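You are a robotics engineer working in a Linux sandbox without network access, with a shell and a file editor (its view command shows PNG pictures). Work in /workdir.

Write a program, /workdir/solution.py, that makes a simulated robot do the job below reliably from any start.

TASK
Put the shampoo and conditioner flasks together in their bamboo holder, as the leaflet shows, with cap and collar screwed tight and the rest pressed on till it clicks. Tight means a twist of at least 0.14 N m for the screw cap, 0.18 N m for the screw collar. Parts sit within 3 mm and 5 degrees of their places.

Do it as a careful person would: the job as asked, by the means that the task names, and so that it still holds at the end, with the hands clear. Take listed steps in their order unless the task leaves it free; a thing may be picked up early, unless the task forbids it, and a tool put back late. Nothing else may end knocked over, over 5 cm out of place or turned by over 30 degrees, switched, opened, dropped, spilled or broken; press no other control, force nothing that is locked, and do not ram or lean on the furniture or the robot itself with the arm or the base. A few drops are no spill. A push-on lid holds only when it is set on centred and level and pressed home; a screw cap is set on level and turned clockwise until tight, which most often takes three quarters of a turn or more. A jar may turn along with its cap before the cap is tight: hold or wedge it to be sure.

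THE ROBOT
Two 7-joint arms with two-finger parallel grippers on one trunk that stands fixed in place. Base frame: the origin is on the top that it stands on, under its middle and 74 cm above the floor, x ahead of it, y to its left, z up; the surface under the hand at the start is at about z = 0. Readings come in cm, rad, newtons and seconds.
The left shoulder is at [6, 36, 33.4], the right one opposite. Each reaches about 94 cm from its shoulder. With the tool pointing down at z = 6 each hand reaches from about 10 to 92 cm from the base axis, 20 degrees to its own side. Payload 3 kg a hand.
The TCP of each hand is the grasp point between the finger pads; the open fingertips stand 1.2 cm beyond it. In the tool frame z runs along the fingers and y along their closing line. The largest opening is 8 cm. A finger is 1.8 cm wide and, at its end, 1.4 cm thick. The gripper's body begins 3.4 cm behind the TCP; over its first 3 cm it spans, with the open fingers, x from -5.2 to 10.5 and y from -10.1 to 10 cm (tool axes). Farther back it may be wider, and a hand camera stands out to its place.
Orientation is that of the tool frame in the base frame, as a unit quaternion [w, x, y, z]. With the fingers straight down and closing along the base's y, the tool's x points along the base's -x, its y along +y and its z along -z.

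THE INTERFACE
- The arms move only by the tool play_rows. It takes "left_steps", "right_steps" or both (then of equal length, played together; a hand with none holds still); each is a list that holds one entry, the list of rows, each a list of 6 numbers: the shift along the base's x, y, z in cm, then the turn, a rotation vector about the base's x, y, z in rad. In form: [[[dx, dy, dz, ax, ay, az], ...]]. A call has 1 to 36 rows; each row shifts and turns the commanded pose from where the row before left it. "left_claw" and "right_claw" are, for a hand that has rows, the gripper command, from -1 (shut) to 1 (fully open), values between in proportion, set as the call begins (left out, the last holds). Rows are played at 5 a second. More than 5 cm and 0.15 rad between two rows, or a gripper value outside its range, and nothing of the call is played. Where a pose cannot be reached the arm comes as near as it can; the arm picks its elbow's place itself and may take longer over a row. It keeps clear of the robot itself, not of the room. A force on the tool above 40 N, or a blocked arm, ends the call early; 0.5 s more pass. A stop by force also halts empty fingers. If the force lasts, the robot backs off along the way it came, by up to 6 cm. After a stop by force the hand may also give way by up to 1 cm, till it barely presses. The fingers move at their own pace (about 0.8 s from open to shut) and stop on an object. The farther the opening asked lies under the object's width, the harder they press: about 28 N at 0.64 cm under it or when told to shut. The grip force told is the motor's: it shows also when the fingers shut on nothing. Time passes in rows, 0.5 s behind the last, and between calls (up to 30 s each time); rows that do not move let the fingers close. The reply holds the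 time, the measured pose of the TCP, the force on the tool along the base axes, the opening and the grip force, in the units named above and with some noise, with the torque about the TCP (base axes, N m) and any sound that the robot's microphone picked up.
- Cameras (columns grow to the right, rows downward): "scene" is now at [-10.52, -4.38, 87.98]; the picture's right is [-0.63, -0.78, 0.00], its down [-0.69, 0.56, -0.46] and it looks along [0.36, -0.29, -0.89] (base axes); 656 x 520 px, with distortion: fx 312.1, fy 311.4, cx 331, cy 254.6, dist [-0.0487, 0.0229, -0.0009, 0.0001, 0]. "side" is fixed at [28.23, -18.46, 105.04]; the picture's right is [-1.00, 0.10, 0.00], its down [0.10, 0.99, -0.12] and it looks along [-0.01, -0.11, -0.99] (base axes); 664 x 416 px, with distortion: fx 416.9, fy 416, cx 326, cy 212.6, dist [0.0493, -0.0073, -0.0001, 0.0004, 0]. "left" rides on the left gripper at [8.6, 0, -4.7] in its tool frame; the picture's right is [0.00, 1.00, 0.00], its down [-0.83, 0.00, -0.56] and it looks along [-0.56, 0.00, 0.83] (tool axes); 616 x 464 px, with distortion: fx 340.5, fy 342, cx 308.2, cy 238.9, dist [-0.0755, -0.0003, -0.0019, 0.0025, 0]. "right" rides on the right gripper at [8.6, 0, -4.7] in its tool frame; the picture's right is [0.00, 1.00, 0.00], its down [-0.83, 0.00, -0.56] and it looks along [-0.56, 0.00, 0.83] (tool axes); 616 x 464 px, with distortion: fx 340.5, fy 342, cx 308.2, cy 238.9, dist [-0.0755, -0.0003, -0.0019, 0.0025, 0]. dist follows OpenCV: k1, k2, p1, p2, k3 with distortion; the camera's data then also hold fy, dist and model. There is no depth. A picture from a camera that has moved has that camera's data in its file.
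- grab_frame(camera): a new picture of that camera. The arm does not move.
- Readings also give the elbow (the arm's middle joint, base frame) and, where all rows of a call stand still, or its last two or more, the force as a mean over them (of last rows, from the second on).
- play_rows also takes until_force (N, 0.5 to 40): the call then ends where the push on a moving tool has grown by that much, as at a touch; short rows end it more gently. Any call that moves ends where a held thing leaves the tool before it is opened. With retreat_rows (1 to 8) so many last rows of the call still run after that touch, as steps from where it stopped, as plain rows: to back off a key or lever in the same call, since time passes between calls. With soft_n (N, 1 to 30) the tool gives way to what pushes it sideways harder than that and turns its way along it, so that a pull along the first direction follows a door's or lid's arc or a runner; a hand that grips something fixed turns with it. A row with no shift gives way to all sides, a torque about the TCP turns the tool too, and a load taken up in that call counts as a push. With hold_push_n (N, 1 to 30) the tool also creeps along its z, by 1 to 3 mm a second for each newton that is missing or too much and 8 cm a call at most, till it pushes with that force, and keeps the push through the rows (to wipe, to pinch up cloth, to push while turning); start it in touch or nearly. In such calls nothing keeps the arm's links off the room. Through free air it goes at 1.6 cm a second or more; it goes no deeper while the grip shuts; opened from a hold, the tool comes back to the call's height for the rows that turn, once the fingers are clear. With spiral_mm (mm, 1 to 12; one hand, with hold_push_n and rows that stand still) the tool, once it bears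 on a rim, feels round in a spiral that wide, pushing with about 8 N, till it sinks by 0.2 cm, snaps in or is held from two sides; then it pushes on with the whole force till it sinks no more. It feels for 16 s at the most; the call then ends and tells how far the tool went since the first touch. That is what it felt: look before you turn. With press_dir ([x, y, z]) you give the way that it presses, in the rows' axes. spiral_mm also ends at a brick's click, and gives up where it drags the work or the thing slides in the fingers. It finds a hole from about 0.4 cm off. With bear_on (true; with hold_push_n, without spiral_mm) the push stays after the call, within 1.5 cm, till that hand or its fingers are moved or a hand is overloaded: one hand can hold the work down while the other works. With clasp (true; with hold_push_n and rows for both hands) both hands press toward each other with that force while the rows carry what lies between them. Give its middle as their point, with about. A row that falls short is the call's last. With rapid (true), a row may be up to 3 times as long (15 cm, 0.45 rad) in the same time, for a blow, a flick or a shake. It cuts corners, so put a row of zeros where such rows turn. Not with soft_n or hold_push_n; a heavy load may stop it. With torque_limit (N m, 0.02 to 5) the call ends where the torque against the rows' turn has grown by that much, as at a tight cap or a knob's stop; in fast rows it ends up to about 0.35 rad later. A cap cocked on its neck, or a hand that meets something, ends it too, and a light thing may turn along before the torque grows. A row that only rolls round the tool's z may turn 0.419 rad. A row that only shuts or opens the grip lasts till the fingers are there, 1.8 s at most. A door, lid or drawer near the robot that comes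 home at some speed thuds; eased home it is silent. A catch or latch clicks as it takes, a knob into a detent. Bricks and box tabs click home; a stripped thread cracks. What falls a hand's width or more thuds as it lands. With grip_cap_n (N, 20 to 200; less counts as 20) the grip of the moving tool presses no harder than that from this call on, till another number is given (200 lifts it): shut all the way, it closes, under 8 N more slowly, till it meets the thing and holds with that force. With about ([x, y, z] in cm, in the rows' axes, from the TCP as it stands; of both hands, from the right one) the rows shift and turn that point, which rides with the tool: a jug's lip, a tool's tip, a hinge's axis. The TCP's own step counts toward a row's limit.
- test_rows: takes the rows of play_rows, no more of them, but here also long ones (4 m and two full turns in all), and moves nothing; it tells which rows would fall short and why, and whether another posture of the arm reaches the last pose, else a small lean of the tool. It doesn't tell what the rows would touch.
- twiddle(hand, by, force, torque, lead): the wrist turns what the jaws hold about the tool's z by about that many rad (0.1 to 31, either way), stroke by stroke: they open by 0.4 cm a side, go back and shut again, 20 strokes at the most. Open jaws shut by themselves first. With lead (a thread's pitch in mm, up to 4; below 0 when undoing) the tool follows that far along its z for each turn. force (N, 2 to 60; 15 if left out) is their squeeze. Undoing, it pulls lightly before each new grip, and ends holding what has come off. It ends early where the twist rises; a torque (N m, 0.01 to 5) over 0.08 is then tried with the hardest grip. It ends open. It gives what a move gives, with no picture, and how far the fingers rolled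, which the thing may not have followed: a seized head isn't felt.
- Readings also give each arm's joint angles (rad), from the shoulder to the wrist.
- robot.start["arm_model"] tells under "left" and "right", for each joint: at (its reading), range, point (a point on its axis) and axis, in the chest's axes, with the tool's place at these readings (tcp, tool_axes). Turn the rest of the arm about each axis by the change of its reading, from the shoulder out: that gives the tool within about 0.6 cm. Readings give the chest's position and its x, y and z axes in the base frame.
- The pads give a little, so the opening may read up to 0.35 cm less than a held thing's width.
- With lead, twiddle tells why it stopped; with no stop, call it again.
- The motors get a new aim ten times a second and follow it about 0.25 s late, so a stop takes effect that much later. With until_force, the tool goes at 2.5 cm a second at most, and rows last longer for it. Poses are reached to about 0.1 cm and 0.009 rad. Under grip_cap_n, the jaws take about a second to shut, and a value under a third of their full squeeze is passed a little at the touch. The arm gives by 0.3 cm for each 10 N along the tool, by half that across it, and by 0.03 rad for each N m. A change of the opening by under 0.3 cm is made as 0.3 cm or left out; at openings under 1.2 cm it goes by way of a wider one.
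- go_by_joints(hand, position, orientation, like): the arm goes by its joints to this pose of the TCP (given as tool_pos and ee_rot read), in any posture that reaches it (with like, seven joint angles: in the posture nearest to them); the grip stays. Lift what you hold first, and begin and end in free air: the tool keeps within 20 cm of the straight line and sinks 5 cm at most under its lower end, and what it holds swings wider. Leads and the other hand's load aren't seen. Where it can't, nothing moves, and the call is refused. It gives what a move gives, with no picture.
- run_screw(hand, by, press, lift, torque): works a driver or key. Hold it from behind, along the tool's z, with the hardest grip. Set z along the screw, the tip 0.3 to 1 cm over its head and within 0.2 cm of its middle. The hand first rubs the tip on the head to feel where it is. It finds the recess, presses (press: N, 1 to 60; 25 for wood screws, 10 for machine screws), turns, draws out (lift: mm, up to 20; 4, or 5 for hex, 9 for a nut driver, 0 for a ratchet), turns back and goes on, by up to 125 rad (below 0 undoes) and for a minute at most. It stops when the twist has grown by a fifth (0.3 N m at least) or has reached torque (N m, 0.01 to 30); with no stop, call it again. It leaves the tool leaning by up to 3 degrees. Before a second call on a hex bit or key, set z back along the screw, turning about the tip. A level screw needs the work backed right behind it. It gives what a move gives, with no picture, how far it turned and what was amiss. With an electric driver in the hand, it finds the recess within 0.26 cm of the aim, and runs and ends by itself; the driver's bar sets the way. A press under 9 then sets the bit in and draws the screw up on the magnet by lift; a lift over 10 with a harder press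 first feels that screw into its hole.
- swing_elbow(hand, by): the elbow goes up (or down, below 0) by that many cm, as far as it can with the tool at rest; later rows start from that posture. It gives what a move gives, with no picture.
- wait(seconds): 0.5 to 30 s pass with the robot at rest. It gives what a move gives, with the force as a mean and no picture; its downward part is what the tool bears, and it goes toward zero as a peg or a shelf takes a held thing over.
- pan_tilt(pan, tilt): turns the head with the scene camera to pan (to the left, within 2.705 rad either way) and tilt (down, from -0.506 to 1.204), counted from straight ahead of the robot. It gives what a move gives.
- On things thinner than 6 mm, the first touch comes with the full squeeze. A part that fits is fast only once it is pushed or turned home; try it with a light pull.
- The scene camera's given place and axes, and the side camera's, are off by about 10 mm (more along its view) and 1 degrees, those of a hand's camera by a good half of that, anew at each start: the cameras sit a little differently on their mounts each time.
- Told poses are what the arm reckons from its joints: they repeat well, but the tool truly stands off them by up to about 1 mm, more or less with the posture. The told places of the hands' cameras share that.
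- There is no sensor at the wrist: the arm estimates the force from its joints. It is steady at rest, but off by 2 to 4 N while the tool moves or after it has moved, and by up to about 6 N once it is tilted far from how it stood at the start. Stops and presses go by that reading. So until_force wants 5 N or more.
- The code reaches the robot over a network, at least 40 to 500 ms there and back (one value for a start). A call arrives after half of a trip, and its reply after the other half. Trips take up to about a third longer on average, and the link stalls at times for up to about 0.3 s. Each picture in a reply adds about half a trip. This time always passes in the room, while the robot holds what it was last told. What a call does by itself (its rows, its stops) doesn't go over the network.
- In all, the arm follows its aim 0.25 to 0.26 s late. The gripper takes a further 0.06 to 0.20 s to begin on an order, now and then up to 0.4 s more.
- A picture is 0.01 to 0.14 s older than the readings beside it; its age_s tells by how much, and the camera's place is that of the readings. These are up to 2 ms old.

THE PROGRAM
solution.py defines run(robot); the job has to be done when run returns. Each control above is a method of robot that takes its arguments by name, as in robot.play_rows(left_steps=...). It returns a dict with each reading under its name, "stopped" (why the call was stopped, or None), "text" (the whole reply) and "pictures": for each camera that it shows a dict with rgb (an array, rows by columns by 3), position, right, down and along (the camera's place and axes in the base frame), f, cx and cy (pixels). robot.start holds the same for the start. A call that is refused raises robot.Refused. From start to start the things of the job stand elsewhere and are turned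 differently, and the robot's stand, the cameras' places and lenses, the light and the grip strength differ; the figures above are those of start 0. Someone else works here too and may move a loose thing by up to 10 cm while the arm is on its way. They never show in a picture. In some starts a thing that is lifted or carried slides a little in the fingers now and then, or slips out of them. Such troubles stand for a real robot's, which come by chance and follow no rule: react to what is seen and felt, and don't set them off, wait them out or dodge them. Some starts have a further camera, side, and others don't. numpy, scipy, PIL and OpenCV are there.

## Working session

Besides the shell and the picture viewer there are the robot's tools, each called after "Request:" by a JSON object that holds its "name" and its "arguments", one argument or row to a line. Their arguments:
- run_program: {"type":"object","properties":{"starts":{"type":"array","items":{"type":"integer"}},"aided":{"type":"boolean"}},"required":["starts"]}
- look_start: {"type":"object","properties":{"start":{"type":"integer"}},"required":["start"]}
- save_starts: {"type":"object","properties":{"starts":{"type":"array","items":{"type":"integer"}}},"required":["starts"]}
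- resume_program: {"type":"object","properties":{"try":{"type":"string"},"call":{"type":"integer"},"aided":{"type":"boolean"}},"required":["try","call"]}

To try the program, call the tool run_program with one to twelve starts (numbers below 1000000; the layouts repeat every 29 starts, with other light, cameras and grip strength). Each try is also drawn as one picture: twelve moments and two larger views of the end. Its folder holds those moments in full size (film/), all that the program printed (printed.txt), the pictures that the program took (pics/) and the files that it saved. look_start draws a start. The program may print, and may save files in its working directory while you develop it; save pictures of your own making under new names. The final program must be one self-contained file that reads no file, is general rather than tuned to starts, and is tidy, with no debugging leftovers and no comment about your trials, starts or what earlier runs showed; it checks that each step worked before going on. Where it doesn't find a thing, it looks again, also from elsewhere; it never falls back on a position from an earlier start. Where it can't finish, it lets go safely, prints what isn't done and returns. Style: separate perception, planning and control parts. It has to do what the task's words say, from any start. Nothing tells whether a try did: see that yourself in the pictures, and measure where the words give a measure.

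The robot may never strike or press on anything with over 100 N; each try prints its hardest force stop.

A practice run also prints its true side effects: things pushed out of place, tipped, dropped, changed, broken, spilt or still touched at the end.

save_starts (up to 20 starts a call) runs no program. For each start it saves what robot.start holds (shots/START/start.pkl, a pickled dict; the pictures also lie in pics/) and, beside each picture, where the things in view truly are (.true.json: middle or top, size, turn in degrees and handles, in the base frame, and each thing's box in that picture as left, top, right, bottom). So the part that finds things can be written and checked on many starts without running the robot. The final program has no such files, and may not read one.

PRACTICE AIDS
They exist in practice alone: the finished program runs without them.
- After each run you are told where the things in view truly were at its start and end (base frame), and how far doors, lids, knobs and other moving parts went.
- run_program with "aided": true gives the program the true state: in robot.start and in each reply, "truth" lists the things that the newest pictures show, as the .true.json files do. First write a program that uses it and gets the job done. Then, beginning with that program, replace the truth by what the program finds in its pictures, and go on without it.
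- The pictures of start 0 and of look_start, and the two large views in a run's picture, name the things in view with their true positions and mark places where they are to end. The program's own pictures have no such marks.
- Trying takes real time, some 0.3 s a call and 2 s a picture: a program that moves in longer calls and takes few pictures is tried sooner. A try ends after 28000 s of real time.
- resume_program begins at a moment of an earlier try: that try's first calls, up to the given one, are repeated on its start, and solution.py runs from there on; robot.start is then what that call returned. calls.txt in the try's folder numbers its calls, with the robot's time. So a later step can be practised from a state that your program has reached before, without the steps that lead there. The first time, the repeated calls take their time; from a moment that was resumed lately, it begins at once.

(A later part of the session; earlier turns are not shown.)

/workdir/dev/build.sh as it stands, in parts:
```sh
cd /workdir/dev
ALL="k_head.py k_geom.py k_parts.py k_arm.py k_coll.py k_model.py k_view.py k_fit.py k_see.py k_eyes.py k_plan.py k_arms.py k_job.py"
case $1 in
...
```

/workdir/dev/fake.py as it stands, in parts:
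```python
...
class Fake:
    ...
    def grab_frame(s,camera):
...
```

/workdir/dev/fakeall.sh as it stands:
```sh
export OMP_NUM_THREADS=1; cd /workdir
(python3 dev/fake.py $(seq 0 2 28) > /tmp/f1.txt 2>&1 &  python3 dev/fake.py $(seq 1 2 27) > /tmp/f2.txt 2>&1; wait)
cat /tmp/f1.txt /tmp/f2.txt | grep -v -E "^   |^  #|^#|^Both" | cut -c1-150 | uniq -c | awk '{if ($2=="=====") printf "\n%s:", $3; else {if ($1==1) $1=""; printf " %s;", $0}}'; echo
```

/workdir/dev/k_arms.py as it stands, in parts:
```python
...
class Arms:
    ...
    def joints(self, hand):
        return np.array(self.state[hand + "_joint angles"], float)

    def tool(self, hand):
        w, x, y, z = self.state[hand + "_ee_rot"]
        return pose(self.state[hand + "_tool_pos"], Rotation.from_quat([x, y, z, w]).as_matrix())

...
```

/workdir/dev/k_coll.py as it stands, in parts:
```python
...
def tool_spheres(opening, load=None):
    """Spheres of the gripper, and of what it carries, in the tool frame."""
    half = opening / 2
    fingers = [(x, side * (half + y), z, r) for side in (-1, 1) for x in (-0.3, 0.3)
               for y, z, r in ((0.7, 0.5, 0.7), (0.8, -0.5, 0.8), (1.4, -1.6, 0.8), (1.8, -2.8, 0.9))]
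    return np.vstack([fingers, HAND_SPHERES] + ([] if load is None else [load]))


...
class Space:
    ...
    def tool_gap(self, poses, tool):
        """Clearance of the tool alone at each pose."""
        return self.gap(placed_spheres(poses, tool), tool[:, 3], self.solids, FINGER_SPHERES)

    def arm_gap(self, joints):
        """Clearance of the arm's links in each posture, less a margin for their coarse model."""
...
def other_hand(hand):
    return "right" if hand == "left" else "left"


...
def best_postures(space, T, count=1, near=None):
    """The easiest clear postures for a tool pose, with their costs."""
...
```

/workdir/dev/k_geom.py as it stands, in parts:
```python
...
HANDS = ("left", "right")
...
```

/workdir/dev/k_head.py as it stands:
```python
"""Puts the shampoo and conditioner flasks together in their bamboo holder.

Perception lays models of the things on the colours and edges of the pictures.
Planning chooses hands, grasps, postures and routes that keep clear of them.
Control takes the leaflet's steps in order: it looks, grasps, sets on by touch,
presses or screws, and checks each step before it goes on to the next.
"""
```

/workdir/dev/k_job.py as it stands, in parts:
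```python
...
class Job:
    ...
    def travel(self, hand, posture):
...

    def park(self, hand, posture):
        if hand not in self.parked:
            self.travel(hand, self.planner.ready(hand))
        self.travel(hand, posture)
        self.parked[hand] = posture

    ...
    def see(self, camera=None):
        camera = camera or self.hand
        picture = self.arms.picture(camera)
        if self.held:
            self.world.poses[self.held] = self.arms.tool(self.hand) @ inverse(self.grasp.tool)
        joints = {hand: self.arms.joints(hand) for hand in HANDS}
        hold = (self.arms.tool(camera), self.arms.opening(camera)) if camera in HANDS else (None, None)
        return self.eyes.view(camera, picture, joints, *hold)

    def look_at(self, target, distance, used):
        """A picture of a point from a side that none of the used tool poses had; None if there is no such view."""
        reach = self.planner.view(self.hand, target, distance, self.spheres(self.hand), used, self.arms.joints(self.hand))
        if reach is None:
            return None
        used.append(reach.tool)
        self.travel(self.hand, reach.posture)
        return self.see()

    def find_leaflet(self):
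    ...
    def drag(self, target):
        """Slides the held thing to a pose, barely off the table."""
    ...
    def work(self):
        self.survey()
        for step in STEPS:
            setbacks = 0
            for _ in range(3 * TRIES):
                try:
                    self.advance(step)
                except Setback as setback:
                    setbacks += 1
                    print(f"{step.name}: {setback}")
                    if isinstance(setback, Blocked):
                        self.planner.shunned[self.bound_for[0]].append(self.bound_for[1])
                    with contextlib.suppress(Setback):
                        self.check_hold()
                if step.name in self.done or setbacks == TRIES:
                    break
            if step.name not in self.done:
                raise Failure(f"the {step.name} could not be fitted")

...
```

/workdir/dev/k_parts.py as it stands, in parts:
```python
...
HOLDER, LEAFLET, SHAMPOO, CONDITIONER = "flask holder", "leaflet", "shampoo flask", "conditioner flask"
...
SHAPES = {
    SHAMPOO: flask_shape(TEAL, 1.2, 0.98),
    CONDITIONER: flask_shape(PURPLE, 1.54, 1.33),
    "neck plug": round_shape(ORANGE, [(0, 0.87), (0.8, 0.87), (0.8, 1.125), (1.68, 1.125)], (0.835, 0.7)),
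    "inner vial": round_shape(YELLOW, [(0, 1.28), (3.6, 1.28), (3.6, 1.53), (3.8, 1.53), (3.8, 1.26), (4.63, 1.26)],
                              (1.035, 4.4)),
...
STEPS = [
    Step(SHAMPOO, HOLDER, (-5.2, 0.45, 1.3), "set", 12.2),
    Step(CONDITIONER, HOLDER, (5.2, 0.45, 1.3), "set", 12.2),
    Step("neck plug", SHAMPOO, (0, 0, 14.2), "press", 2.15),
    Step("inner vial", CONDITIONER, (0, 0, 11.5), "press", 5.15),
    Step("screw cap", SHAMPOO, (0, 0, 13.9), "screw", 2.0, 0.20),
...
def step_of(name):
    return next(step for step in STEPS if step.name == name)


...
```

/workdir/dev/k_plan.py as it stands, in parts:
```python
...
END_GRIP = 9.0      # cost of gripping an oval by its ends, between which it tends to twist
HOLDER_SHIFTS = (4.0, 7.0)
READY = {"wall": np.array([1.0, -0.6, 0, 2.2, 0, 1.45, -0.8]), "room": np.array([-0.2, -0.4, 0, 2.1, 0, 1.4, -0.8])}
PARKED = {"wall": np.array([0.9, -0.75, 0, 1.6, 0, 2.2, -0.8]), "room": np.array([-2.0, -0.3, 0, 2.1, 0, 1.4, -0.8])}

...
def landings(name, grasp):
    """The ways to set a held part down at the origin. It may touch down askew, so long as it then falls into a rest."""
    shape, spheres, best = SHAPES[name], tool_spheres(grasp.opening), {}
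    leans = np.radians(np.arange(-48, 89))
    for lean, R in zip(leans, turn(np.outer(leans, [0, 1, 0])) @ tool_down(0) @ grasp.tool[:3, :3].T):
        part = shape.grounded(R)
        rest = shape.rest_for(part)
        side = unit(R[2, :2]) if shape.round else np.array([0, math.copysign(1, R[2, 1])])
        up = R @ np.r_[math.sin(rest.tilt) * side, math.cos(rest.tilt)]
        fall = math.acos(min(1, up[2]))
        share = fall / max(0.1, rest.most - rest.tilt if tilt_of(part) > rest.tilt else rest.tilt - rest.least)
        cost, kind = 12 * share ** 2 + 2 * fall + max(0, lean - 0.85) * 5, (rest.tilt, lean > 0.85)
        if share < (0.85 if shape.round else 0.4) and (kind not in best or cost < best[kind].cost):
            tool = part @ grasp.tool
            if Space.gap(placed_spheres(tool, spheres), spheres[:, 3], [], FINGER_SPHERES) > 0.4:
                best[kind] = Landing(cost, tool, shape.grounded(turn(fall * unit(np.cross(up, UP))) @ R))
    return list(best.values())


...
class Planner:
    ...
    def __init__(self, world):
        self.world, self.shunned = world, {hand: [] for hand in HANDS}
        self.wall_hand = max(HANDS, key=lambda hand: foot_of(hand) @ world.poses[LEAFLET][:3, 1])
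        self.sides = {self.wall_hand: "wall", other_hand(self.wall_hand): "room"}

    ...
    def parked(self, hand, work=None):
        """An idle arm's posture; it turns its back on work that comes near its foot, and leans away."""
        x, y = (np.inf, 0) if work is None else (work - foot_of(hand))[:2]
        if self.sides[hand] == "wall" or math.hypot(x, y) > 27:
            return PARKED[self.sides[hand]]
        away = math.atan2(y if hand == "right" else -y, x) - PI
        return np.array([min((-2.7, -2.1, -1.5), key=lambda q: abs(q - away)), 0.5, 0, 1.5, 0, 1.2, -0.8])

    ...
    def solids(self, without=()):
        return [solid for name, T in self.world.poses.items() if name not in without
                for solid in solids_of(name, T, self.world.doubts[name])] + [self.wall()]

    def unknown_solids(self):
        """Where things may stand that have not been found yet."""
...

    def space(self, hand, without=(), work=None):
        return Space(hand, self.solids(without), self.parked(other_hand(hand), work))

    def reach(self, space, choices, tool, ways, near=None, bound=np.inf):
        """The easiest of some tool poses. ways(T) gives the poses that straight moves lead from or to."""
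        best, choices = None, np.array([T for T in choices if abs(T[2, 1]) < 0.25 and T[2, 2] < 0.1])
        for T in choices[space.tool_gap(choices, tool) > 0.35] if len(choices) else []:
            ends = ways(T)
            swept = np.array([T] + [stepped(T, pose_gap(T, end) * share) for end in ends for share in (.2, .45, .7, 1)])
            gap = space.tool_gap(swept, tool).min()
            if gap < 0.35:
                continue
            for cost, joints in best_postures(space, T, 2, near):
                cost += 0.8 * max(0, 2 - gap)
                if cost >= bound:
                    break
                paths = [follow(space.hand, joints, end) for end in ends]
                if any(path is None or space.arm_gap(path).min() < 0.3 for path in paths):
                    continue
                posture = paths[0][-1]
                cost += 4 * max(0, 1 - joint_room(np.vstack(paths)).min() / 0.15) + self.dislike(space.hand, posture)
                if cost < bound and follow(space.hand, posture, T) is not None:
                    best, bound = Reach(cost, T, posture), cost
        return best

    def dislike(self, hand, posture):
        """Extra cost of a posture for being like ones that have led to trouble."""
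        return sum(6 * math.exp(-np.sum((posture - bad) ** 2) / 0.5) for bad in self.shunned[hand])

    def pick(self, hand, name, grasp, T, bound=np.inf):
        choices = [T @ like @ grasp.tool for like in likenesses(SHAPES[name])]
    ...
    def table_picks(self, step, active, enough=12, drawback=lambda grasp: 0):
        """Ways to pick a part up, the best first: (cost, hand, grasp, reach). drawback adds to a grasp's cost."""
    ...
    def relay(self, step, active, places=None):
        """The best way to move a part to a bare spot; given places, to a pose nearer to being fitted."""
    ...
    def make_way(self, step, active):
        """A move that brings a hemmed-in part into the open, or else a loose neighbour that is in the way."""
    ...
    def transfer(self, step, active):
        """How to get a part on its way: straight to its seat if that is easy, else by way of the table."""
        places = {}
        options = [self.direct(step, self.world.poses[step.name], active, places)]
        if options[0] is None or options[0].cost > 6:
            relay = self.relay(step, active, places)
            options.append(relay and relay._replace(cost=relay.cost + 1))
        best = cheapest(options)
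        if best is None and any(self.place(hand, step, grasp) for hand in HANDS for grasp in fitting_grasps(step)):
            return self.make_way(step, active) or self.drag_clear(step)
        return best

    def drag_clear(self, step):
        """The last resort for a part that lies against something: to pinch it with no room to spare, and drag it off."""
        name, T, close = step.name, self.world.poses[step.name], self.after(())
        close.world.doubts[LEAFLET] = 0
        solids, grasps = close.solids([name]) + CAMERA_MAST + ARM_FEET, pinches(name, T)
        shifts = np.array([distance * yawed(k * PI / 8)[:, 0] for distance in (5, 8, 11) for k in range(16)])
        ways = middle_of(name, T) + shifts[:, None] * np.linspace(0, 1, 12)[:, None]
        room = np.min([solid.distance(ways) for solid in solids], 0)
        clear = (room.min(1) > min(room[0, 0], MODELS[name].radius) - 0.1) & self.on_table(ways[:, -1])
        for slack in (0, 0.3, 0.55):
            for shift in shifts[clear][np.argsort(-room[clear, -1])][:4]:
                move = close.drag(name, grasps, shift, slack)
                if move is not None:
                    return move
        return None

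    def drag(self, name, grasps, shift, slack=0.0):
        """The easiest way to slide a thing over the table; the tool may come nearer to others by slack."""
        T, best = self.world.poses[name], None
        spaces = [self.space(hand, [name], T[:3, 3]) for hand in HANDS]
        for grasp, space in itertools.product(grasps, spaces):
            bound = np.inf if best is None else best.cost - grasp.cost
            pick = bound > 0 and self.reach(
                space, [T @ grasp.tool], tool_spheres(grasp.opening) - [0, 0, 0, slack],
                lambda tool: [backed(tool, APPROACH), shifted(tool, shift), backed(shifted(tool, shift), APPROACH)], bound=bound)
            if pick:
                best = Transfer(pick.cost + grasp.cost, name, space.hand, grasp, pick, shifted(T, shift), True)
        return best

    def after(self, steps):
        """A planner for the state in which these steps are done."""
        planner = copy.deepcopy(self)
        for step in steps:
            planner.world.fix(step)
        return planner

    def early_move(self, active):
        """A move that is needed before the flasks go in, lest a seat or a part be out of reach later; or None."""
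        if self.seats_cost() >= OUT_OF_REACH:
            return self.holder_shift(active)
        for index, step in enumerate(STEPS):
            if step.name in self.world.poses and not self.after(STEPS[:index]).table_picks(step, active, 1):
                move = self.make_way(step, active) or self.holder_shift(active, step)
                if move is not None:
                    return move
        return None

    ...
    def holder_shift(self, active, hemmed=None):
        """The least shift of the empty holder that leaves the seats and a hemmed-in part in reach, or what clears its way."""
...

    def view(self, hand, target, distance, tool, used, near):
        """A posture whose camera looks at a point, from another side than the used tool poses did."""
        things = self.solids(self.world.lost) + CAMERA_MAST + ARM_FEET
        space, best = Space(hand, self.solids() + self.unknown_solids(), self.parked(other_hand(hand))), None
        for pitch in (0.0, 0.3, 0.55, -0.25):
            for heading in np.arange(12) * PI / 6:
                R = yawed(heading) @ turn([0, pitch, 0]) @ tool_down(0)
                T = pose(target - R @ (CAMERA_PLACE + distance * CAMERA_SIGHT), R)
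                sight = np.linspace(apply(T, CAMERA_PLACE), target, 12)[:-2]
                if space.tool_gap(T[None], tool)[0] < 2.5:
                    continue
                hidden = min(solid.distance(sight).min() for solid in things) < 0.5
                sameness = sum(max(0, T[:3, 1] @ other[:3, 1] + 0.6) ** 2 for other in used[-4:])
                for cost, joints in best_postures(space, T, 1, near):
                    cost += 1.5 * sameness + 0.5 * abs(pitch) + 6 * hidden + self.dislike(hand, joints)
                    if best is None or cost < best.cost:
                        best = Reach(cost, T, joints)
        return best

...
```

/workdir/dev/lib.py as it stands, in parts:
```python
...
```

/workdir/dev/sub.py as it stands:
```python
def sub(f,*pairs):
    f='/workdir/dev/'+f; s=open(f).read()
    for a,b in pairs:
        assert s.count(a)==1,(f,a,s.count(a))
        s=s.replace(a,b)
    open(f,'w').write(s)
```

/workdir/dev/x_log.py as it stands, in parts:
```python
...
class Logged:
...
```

```bash
cd /workdir/dev; cp -r . /tmp/dev_bak_$(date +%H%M) 2>/dev/null; python3 - <<'E'
from sub import sub
sub('k_plan.py',
('HOLDER_SHIFTS = (4.0, 7.0)\n','HOLDER_SHIFTS = (4.0, 7.0)\nCLEARANCE = 0.35    # kept between the tool and things; more in plans for later, less as a last resort\n'),
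('''        self.world, self.shunned = world, {hand: [] for hand in HANDS}
''','''        self.world, self.shunned = world, {hand: [] for hand in HANDS}
        self.clearance, self.early_moves = CLEARANCE, []
'''),
('space.tool_gap(choices, tool) > 0.35]','space.tool_gap(choices, tool) > self.clearance]'),
('            if gap < 0.35:\n','            if gap < self.clearance:\n'),
('''        """Extra cost of a posture for being like ones that have led to trouble."""
        return sum(6 * math.exp(-np.sum((posture - bad) ** 2) / 0.5) for bad in self.shunned[hand])
''','''        """Extra cost of a posture for being like ones that have led to trouble."""
        trouble = sum(math.exp(-np.sum((posture - bad) ** 2) / 0.5) for bad in self.shunned[hand])
        return 6 * trouble if trouble < 2.5 else np.inf
'''),
('''            return self.make_way(step, active) or self.drag_clear(step)
''','''            return self.make_way(step, active) or self.after((), 0.05).make_way(step, active) or self.drag_clear(step)
'''),
('''        name, T, close = step.name, self.world.poses[step.name], self.after(())
''','''        name, T, close = step.name, self.world.poses[step.name], self.after(())
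'''),
('''        for slack in (0, 0.3, 0.55):
            for shift in shifts[clear][np.argsort(-room[clear, -1])][:4]:
                move = close.drag(name, grasps, shift, slack)
''','''        for close.clearance in (CLEARANCE, 0.05, -0.2):
            for shift in shifts[clear][np.argsort(-room[clear, -1])][:4]:
                move = close.drag(name, grasps, shift)
'''),
('''    def drag(self, name, grasps, shift, slack=0.0):
        """The easiest way to slide a thing over the table; the tool may come nearer to others by slack."""
''','''    def drag(self, name, grasps, shift):
        """The easiest way to slide a thing over the table."""
'''),
('tool_spheres(grasp.opening) - [0, 0, 0, slack],','tool_spheres(grasp.opening),'),
('''    def after(self, steps):
        """A planner for the state in which these steps are done."""
        planner = copy.deepcopy(self)
''','''    def after(self, steps, clearance=None):
        """A planner for the state in which these steps are done."""
        planner = copy.deepcopy(self)
        planner.clearance = self.clearance if clearance is None else clearance
'''),
('''            if step.name in self.world.poses and not self.after(STEPS[:index]).table_picks(step, active, 1):
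                move = self.make_way(step, active) or self.holder_shift(active, step)
                if move is not None:
                    return move
''','''            if self.early_moves.count(step) > 3 or self.after(STEPS[:index], CLEARANCE + 0.5).table_picks(step, active, 1):
                continue
            move = self.relay(step, active)
            if move is None and not self.after(STEPS[:index]).table_picks(step, active, 1):
                move = self.make_way(step, active) or self.holder_shift(active, step)
            if move is not None:
                self.early_moves.append(step)
                return move
'''),
('''    def view(self, hand, target, distance, tool, used, near):
        """A posture whose camera looks at a point, from another side than the used tool poses did."""
''','''    def view(self, hand, target, distance, tool, used, arms):
        """A posture whose camera looks at a point, from another side than the used tool poses did. arms: their joints."""
'''),
('self.solids() + self.unknown_solids(), self.parked(other_hand(hand))), None','self.solids() + self.unknown_solids(), arms[other_hand(hand)]), None'),
('''                for cost, joints in best_postures(space, T, 1, near):
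                    cost += 1.5 * sameness + 0.5 * abs(pitch) + 6 * hidden + self.dislike(hand, joints)
                    if best is None or cost < best.cost:
''','''                for cost, joints in best_postures(space, T, 1, arms[hand]):
                    cost += 1.5 * sameness + 0.5 * abs(pitch) + 6 * hidden
                    if (best is None or cost < best.cost) and space.arm_gap(joints)[0] > 1.6 and self.dislike(hand, joints) < 5:
'''),
)
sub('k_arms.py',
('''    def tool(self, hand):
''','''    def both(self):
        return {hand: self.joints(hand) for hand in HANDS}

    def tool(self, hand):
'''))
sub('k_job.py',
('''        joints = {hand: self.arms.joints(hand) for hand in HANDS}
''',''),
('self.eyes.view(camera, picture, joints, *hold)','self.eyes.view(camera, picture, self.arms.both(), *hold)'),
('''used, self.arms.joints(self.hand))
        if reach is None:
            return None
        used.append(reach.tool)
        self.travel(self.hand, reach.posture)
        return self.see()
''','''used, self.arms.both())
        if reach is None:
            return None
        used.append(reach.tool)
        try:
            self.travel(self.hand, reach.posture)
        except Blocked:
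            self.shun()
            return None
        return self.see()
'''),
('''    def park(self, hand, posture):
''','''    def shun(self):
        """Notes that the posture last travelled to has led to trouble."""
        hand, posture = self.bound_for
        self.planner.shunned[hand].append(posture)

    def park(self, hand, posture):
'''),
('''                        self.planner.shunned[self.bound_for[0]].append(self.bound_for[1])
''','''                        self.shun()
'''))
E
sed -i 's/        for close.clearance in (CLEARANCE, 0.05, -0.2):/        for clearance in (CLEARANCE, 0.05, -0.2):\n            close.clearance = clearance/' k_plan.py
cd /workdir; time bash dev/fakeall.sh; grep -c carry_out /tmp/f1.txt /tmp/f2.txt
```

```text
0:  FELL 3->0;  FELL 0->90;  FELL 6->0;  cpu 40 robot time 729.6 views 0 calls 412;
2:  FELL 3->0;  cpu 34 robot time 617.3 views 0 calls 332;
4:  FELL 0->90;  FELL 6->0;  cpu 36 robot time 691.2 views 0 calls 374;
6:       2 FELL 0->90;  cpu 36 robot time 640.1 views 0 calls 354;
8:  FELL 0->90;  FELL 6->0;  cpu 42 robot time 683.1 views 0 calls 383;
10:  FELL 10->0;  FELL 7->0;  cpu 33 robot time 767.2 views 0 calls 413;
12:  FELL 0->90;  FELL 9->0;  FELL 0->90;  FELL 6->0;  cpu 38 robot time 685.9 views 0 calls 388;
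14:  FELL 0->90;  FELL 3->0;  cpu 24 robot time 565.4 views 0 calls 306;
16:  FELL 9->0;  cpu 24 robot time 585.9 views 0 calls 316;
18:  FELL 0->90;  FELL 9->0;  FELL 0->90;  cpu 38 robot time 681.6 views 0 calls 380;
20:  FELL 10->0;  FELL 0->90;  FELL 6->0;  short flask top: no clear route for the right arm;  cpu 39 robot time 664.5 views 0 calls 365;
22:  FELL 10->0;  cpu 27 robot time 672.8 views 0 calls 354;
24:  FELL 10->0;  FELL 7->0;  cpu 36 robot time 704.0 views 0 calls 376;
26:  FELL 0->90;  cpu 22 robot time 554.0 views 0 calls 304;
28:  FELL 6->0;  cpu 55 robot time 669.2 views 0 calls 369;
1:  FELL 0->90;  cpu 28 robot time 604.5 views 0 calls 331;
3:  FELL 0->90;  cpu 35 robot time 675.7 views 0 calls 372;
5:  FELL 0->90;  cpu 25 robot time 621.7 views 0 calls 339;
7:  FELL 0->90;  FELL 9->0;  cpu 37 robot time 693.7 views 0 calls 381;
9:  FELL 0->90;  cpu 54 robot time 719.6 views 0 calls 411;
11:  FELL 0->90;  FELL 5->0;  FELL 6->0;  cpu 64 robot time 756.4 views 0 calls 413;
13:  FELL 0->90;  cpu 32 robot time 574.0 views 0 calls 312;
15:  FELL 5->90;  FELL 0->90;  FELL 6->0;  cpu 49 robot time 699.3 views 0 calls 387;
17:  FELL 9->0;  FELL 12->0;  cpu 38 robot time 709.0 views 0 calls 392;
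19:  FELL 0->90;  FELL 3->0;  cpu 32 robot time 620.3 views 0 calls 341;
21:  FELL 9->0;  FELL 0->90;  FELL 6->0;  cpu 44 robot time 675.2 views 0 calls 374;
23:  FELL 10->0;  cpu 29 robot time 730.3 views 0 calls 402;
25:  FELL 0->90;  cpu 25 robot time 605.2 views 0 calls 333;
27:  FELL 9->0;  cpu 30 robot time 710.8 views 0 calls 396;
/tmp/f1.txt:223
/tmp/f2.txt:214
real	8m50.348s
user	17m27.608s
sys	0m0.375s
```

```bash
cd /workdir; cat dev/x_log.py dev/x_watch.py dev/build.sh; ls runs/017_start11
```

```text
import pickle,time,traceback
LAST={'n':0}; VIEWS=[]
def _dump(o,f):
    import json
    def enc(x):
        if isinstance(x,np.ndarray): return int(x.sum()) if x.ndim==3 else x.round(4).tolist()
        if isinstance(x,np.generic): return x.item()
        return str(x)
    json.dump(o,open(f,'w'),default=enc)
def _brief(r,h):
    extra=[l for l in r['text'].split('\n') if not l.startswith(('left','right','chest','head ','head,','t:','stopped','truth','stops so far'))]
    return f"t={r['t']} p={r[h+'_tool_pos']} F={r[h+'_ft_force']} o={r[h+'_opening']} {re.sub(r' .(left|right) hand.: the force on the tool changed.*',' TOUCH',r['stopped'] or '')[:150]} {str(extra)[:200] if extra else ''}"
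class Logged:
    def __init__(s,robot): s.r=robot; s.start=robot.start; s.Refused=robot.Refused; s.log=[('start',{},robot.start)]
    def __getattr__(s,name):
        def f(**k):
            LAST['n']+=1
            try: r=getattr(s.r,name)(**k)
            except s.Refused as e:
                s.log.append((name,k,str(e))); print(f"  #{LAST['n']} {name} REFUSED {e}"); raise
            s.log.append((name,k,r)); LAST['reply']=r
            h=k.get('hand') or ('left' if 'left_steps' in k else 'right')
            opts={a:b for a,b in k.items() if a in('until_force','hold_push_n','spiral_mm','by')}
            if 'left_tool_pos' in r and (opts or r['stopped'] or 'heard' in r['text'] or 'short' in r['text'].split('truth')[0]): print(f"  #{LAST['n']} {name} {h} {opts} {_brief(r,h)}")
            return r
        return f
def _trace(cls,names):
    for n in names:
        def wrap(f,n=n):
            def g(self,*a,**k):
                d=''
                if a and isinstance(a[0],Transfer): d=f"{a[0].name} {a[0].hand} cost {a[0].cost:.1f} lean {math.degrees(math.acos(min(1,-a[0].pick.tool[2,2]))):.0f} at {a[0].pick.tool[:3,3].round(1)} spot {None if a[0].spot is None else a[0].spot[:3,3].round(1)}"
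                elif a and isinstance(a[0],Step): d=a[0].name
                LAST['job']=self; print(f"#{LAST['n']} t={self.arms.state['t']} {n} {d}")
                return f(self,*a,**k)
            return g
        setattr(cls,n,wrap(getattr(cls,n)))
_trace(Job,'survey calibrate carry_out put_down fit confirm press_again screw_again withdraw look_at'.split())
_run=run
def run(robot):
    L=Logged(robot); t0=time.process_time()
    try: _run(L)
    except Exception: traceback.print_exc(file=__import__('sys').stdout)
    finally:
        print('cpu',round(time.process_time()-t0),'robot time',LAST['job'].arms.state['t'],'views',len(VIEWS),'calls',LAST['n'])
        if getattr(robot,'offline',False) is not True:
            _dump([(n,k,r if isinstance(r,str) else {a:b for a,b in r.items() if a not in('pictures','truth','text','arm_model')}) for n,k,r in L.log],'calls.json')
            _dump(VIEWS,'views.json')


# dev only: records the views, and prints how perception compares with the truth where a run is aided
def _err(view,name,T):
    t=view.rec['truth'].get(name)
    if t is None: return '' if not view.rec['truth'] else 'NOT IN TRUTH'
    if name==LEAFLET: return f"err {(T[:2,3]-t['centre'][:2]).round(1)} yaw {math.degrees(heading_of(T))-t['yaw']:.1f}"
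    d=middle_of(name,T)-t['centre']; a=math.degrees(tilt_of(T))-t['tilt']
    y=(math.degrees(heading_of(T))-t['yaw']+90)%180-90 if name==HOLDER or not SHAPES[name].round else 0
    return f"err {d.round(2)} tilt {a:.0f} yaw {y:.0f}"+(' BAD' if np.linalg.norm(d)>(.45 if view.camera in LAST['job'].eyes.mounts else 4) or abs(a)>12 else '')
def _watch():
    E=dict(Eyes.__dict__)
    def view(s,camera,picture,joints,tool,opening):
        v=E['view'](s,camera,picture,joints,tool,opening); t=LAST['reply'].get('truth') or []; t=t['things'] if isinstance(t,dict) else t; w=s.world
        v.rec=dict(camera=camera,picture=picture,joints=joints,opening=opening,tool=tool,truth={a['name']:a for a in t},poses=dict(w.poses),doubts=dict(w.doubts),lost=list(w.lost),bases=dict(w.bases),
                   held=LAST['job'].held,asked=[],call=LAST['n'],mount=s.mounts.get(camera),cast=np.median(s.casts[camera],0) if s.casts[camera] else np.zeros(3),vouched=list(s.vouched))
        v.n=len(VIEWS); VIEWS.append(v.rec); return v
    def discover(s,v,names):
        found=E['discover'](s,v,names)
        if names: v.rec['asked'].append(('discover',list(names)))
        for n in found: print(f'   v{v.n} found {n} {middle_of(n,s.world.poses[n]).round(1)} tilt {math.degrees(tilt_of(s.world.poses[n])):.0f}',_err(v,n,s.world.poses[n]))
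        return found
    def review(s,v,subject=None,held=None,strict=False):
        v.rec['asked'].append(('review',subject,strict)); before=dict(s.world.poses); d0=s.world.doubts[LEAFLET]
        moved=E['review'](s,v,subject,held,strict)
        for n in moved: print(f'   v{v.n} {"LOST" if n in s.world.lost else "MOVED"} {n} by {pose_gap(before[n],s.world.poses[n]).round(1)}',_err(v,n,s.world.poses[n]))
        if subject and subject not in moved: print(f'   v{v.n} sight {subject} by {pose_gap(before[subject],s.world.poses[subject])[[0,1,5]].round(2)}',_err(v,subject,s.world.poses[subject]))
        if s.world.doubts[LEAFLET]<d0: print(f'   v{v.n} leaflet refined',_err(v,LEAFLET,s.world.poses[LEAFLET]))
        return moved
    def calibrate(s,views):
        if views: views[-1].rec['asked'].append(('calibrate',[v.n for v in views]))
        good=E['calibrate'](s,views)
        if good: print('   mount',views[0].camera,pose_gap(np.eye(4),s.mounts[views[0].camera]).round(3),'holder',_err(views[0],HOLDER,s.world.poses[HOLDER]))
        else: print('   CALIBRATION FAILED',len(views))
        return good
    def locate_held(s,v,name):
        v.rec['asked'].append(('held',name)); T=E['locate_held'](s,v,name); R=v.tool[:3,:3].T
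        print(f'   v{v.n} held {name}','NOT SEEN' if T is None else f'by {(R@(middle_of(name,T)-middle_of(name,s.world.poses[name]))).round(2)} {np.degrees(R@pose_gap(s.world.poses[name],T)[3:]).round(0)} '+_err(v,name,T))
        return T
    def rise_on_seat(s,v,step):
        v.rec['asked'].append(('rise',step.name)); z=E['rise_on_seat'](s,v,step); t=v.rec['truth'].get(step.name)
        print(f'   v{v.n} rise {step.name}',z if z is None else round(z,2),'' if t is None else f"true {t['foot_top_z']} tilt {t['tilt']} {_err(v,step.name,s.world.poses[step.name])}")
        return z
    for f in (view,discover,review,calibrate,locate_held,rise_on_seat): setattr(Eyes,f.__name__,f)
_watch()
cd /workdir/dev
ALL="k_head.py k_geom.py k_parts.py k_arm.py k_coll.py k_model.py k_view.py k_fit.py k_see.py k_eyes.py k_plan.py k_arms.py k_job.py"
case $1 in
dev) cat $ALL x_log.py x_watch.py > ../solution.py;;
final) cat $ALL > ../solution.py;;
esac
calls.json
calls.txt
film
film.png
pics
printed.txt
solution.py
views.json
```

```bash
cd /workdir/dev; python3 - <<'E'
from sub import sub
sub('x_log.py',
('''def run(robot):
    L=Logged(robot); t0=time.process_time()
''','''_Z={'shampoo flask':8.9,'conditioner flask':8.9,'inner vial':15.1,'neck plug':16.4,'screw cap':16.4,'nozzle insert':17.9,'screw collar':16.0,'oval compartment':16.8,'tall flask top':17.3,'short flask top':19.3}
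def _check(robot):
    T={}
    for c in ('scene','left','right'):
        t=robot.grab_frame(camera=c).get('truth') or []; T.update({a['name']:a for a in (t['things'] if isinstance(t,dict) else t)})
    bad=[]
    for s in STEPS if T else []:
        root=s
        while root.base!=HOLDER: root=step_of(root.base)
        if s.name not in T or root.name not in T: bad.append(s.name+' unseen'); continue
        a,b=T[s.name],T[root.name]; d=np.array(a['centre'])-[*b['centre'][:2],_Z[s.name]]; y=0 if SHAPES[s.name].round else (a['yaw']-b['yaw']+90)%180-90
        if np.linalg.norm(d)>.18 or a['tilt']>2 or abs(y)>3.5: bad.append(f"{s.name} {d.round(2)} tilt {a['tilt']} yaw {y}")
    return 'CHECK '+('; '.join(bad) if bad else 'ok' if T else 'unaided')
def run(robot):
    if getattr(robot,'offline',False) is True: return _logged(robot)
    import io; text=io.StringIO()
    with contextlib.redirect_stdout(text): _logged(robot)
    open('log.txt','w').write(text.getvalue()); lines=text.getvalue().split('\\n')
    print('\\n'.join(l[:110] for l in lines if l and not l.startswith(('#','  #','   v','   mount','   CAL')))[-900:])
    print('BAD',sum(' BAD' in l for l in lines),'LOST',sum(' LOST ' in l for l in lines),'REFUSED',sum('REFUSED' in l for l in lines),'again',[l.split(' ',2)[2] for l in lines if '_again' in l and 'vial' not in l],_check(robot))
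def _logged(robot):
    L=Logged(robot); t0=time.process_time()
'''))
E
cd /workdir; bash dev/build.sh dev; OMP_NUM_THREADS=1 python3 dev/fake.py 14 | tail -2
```

```text
Both flasks are put together in their holder.
cpu 19 robot time 565.4 views 0 calls 306
```

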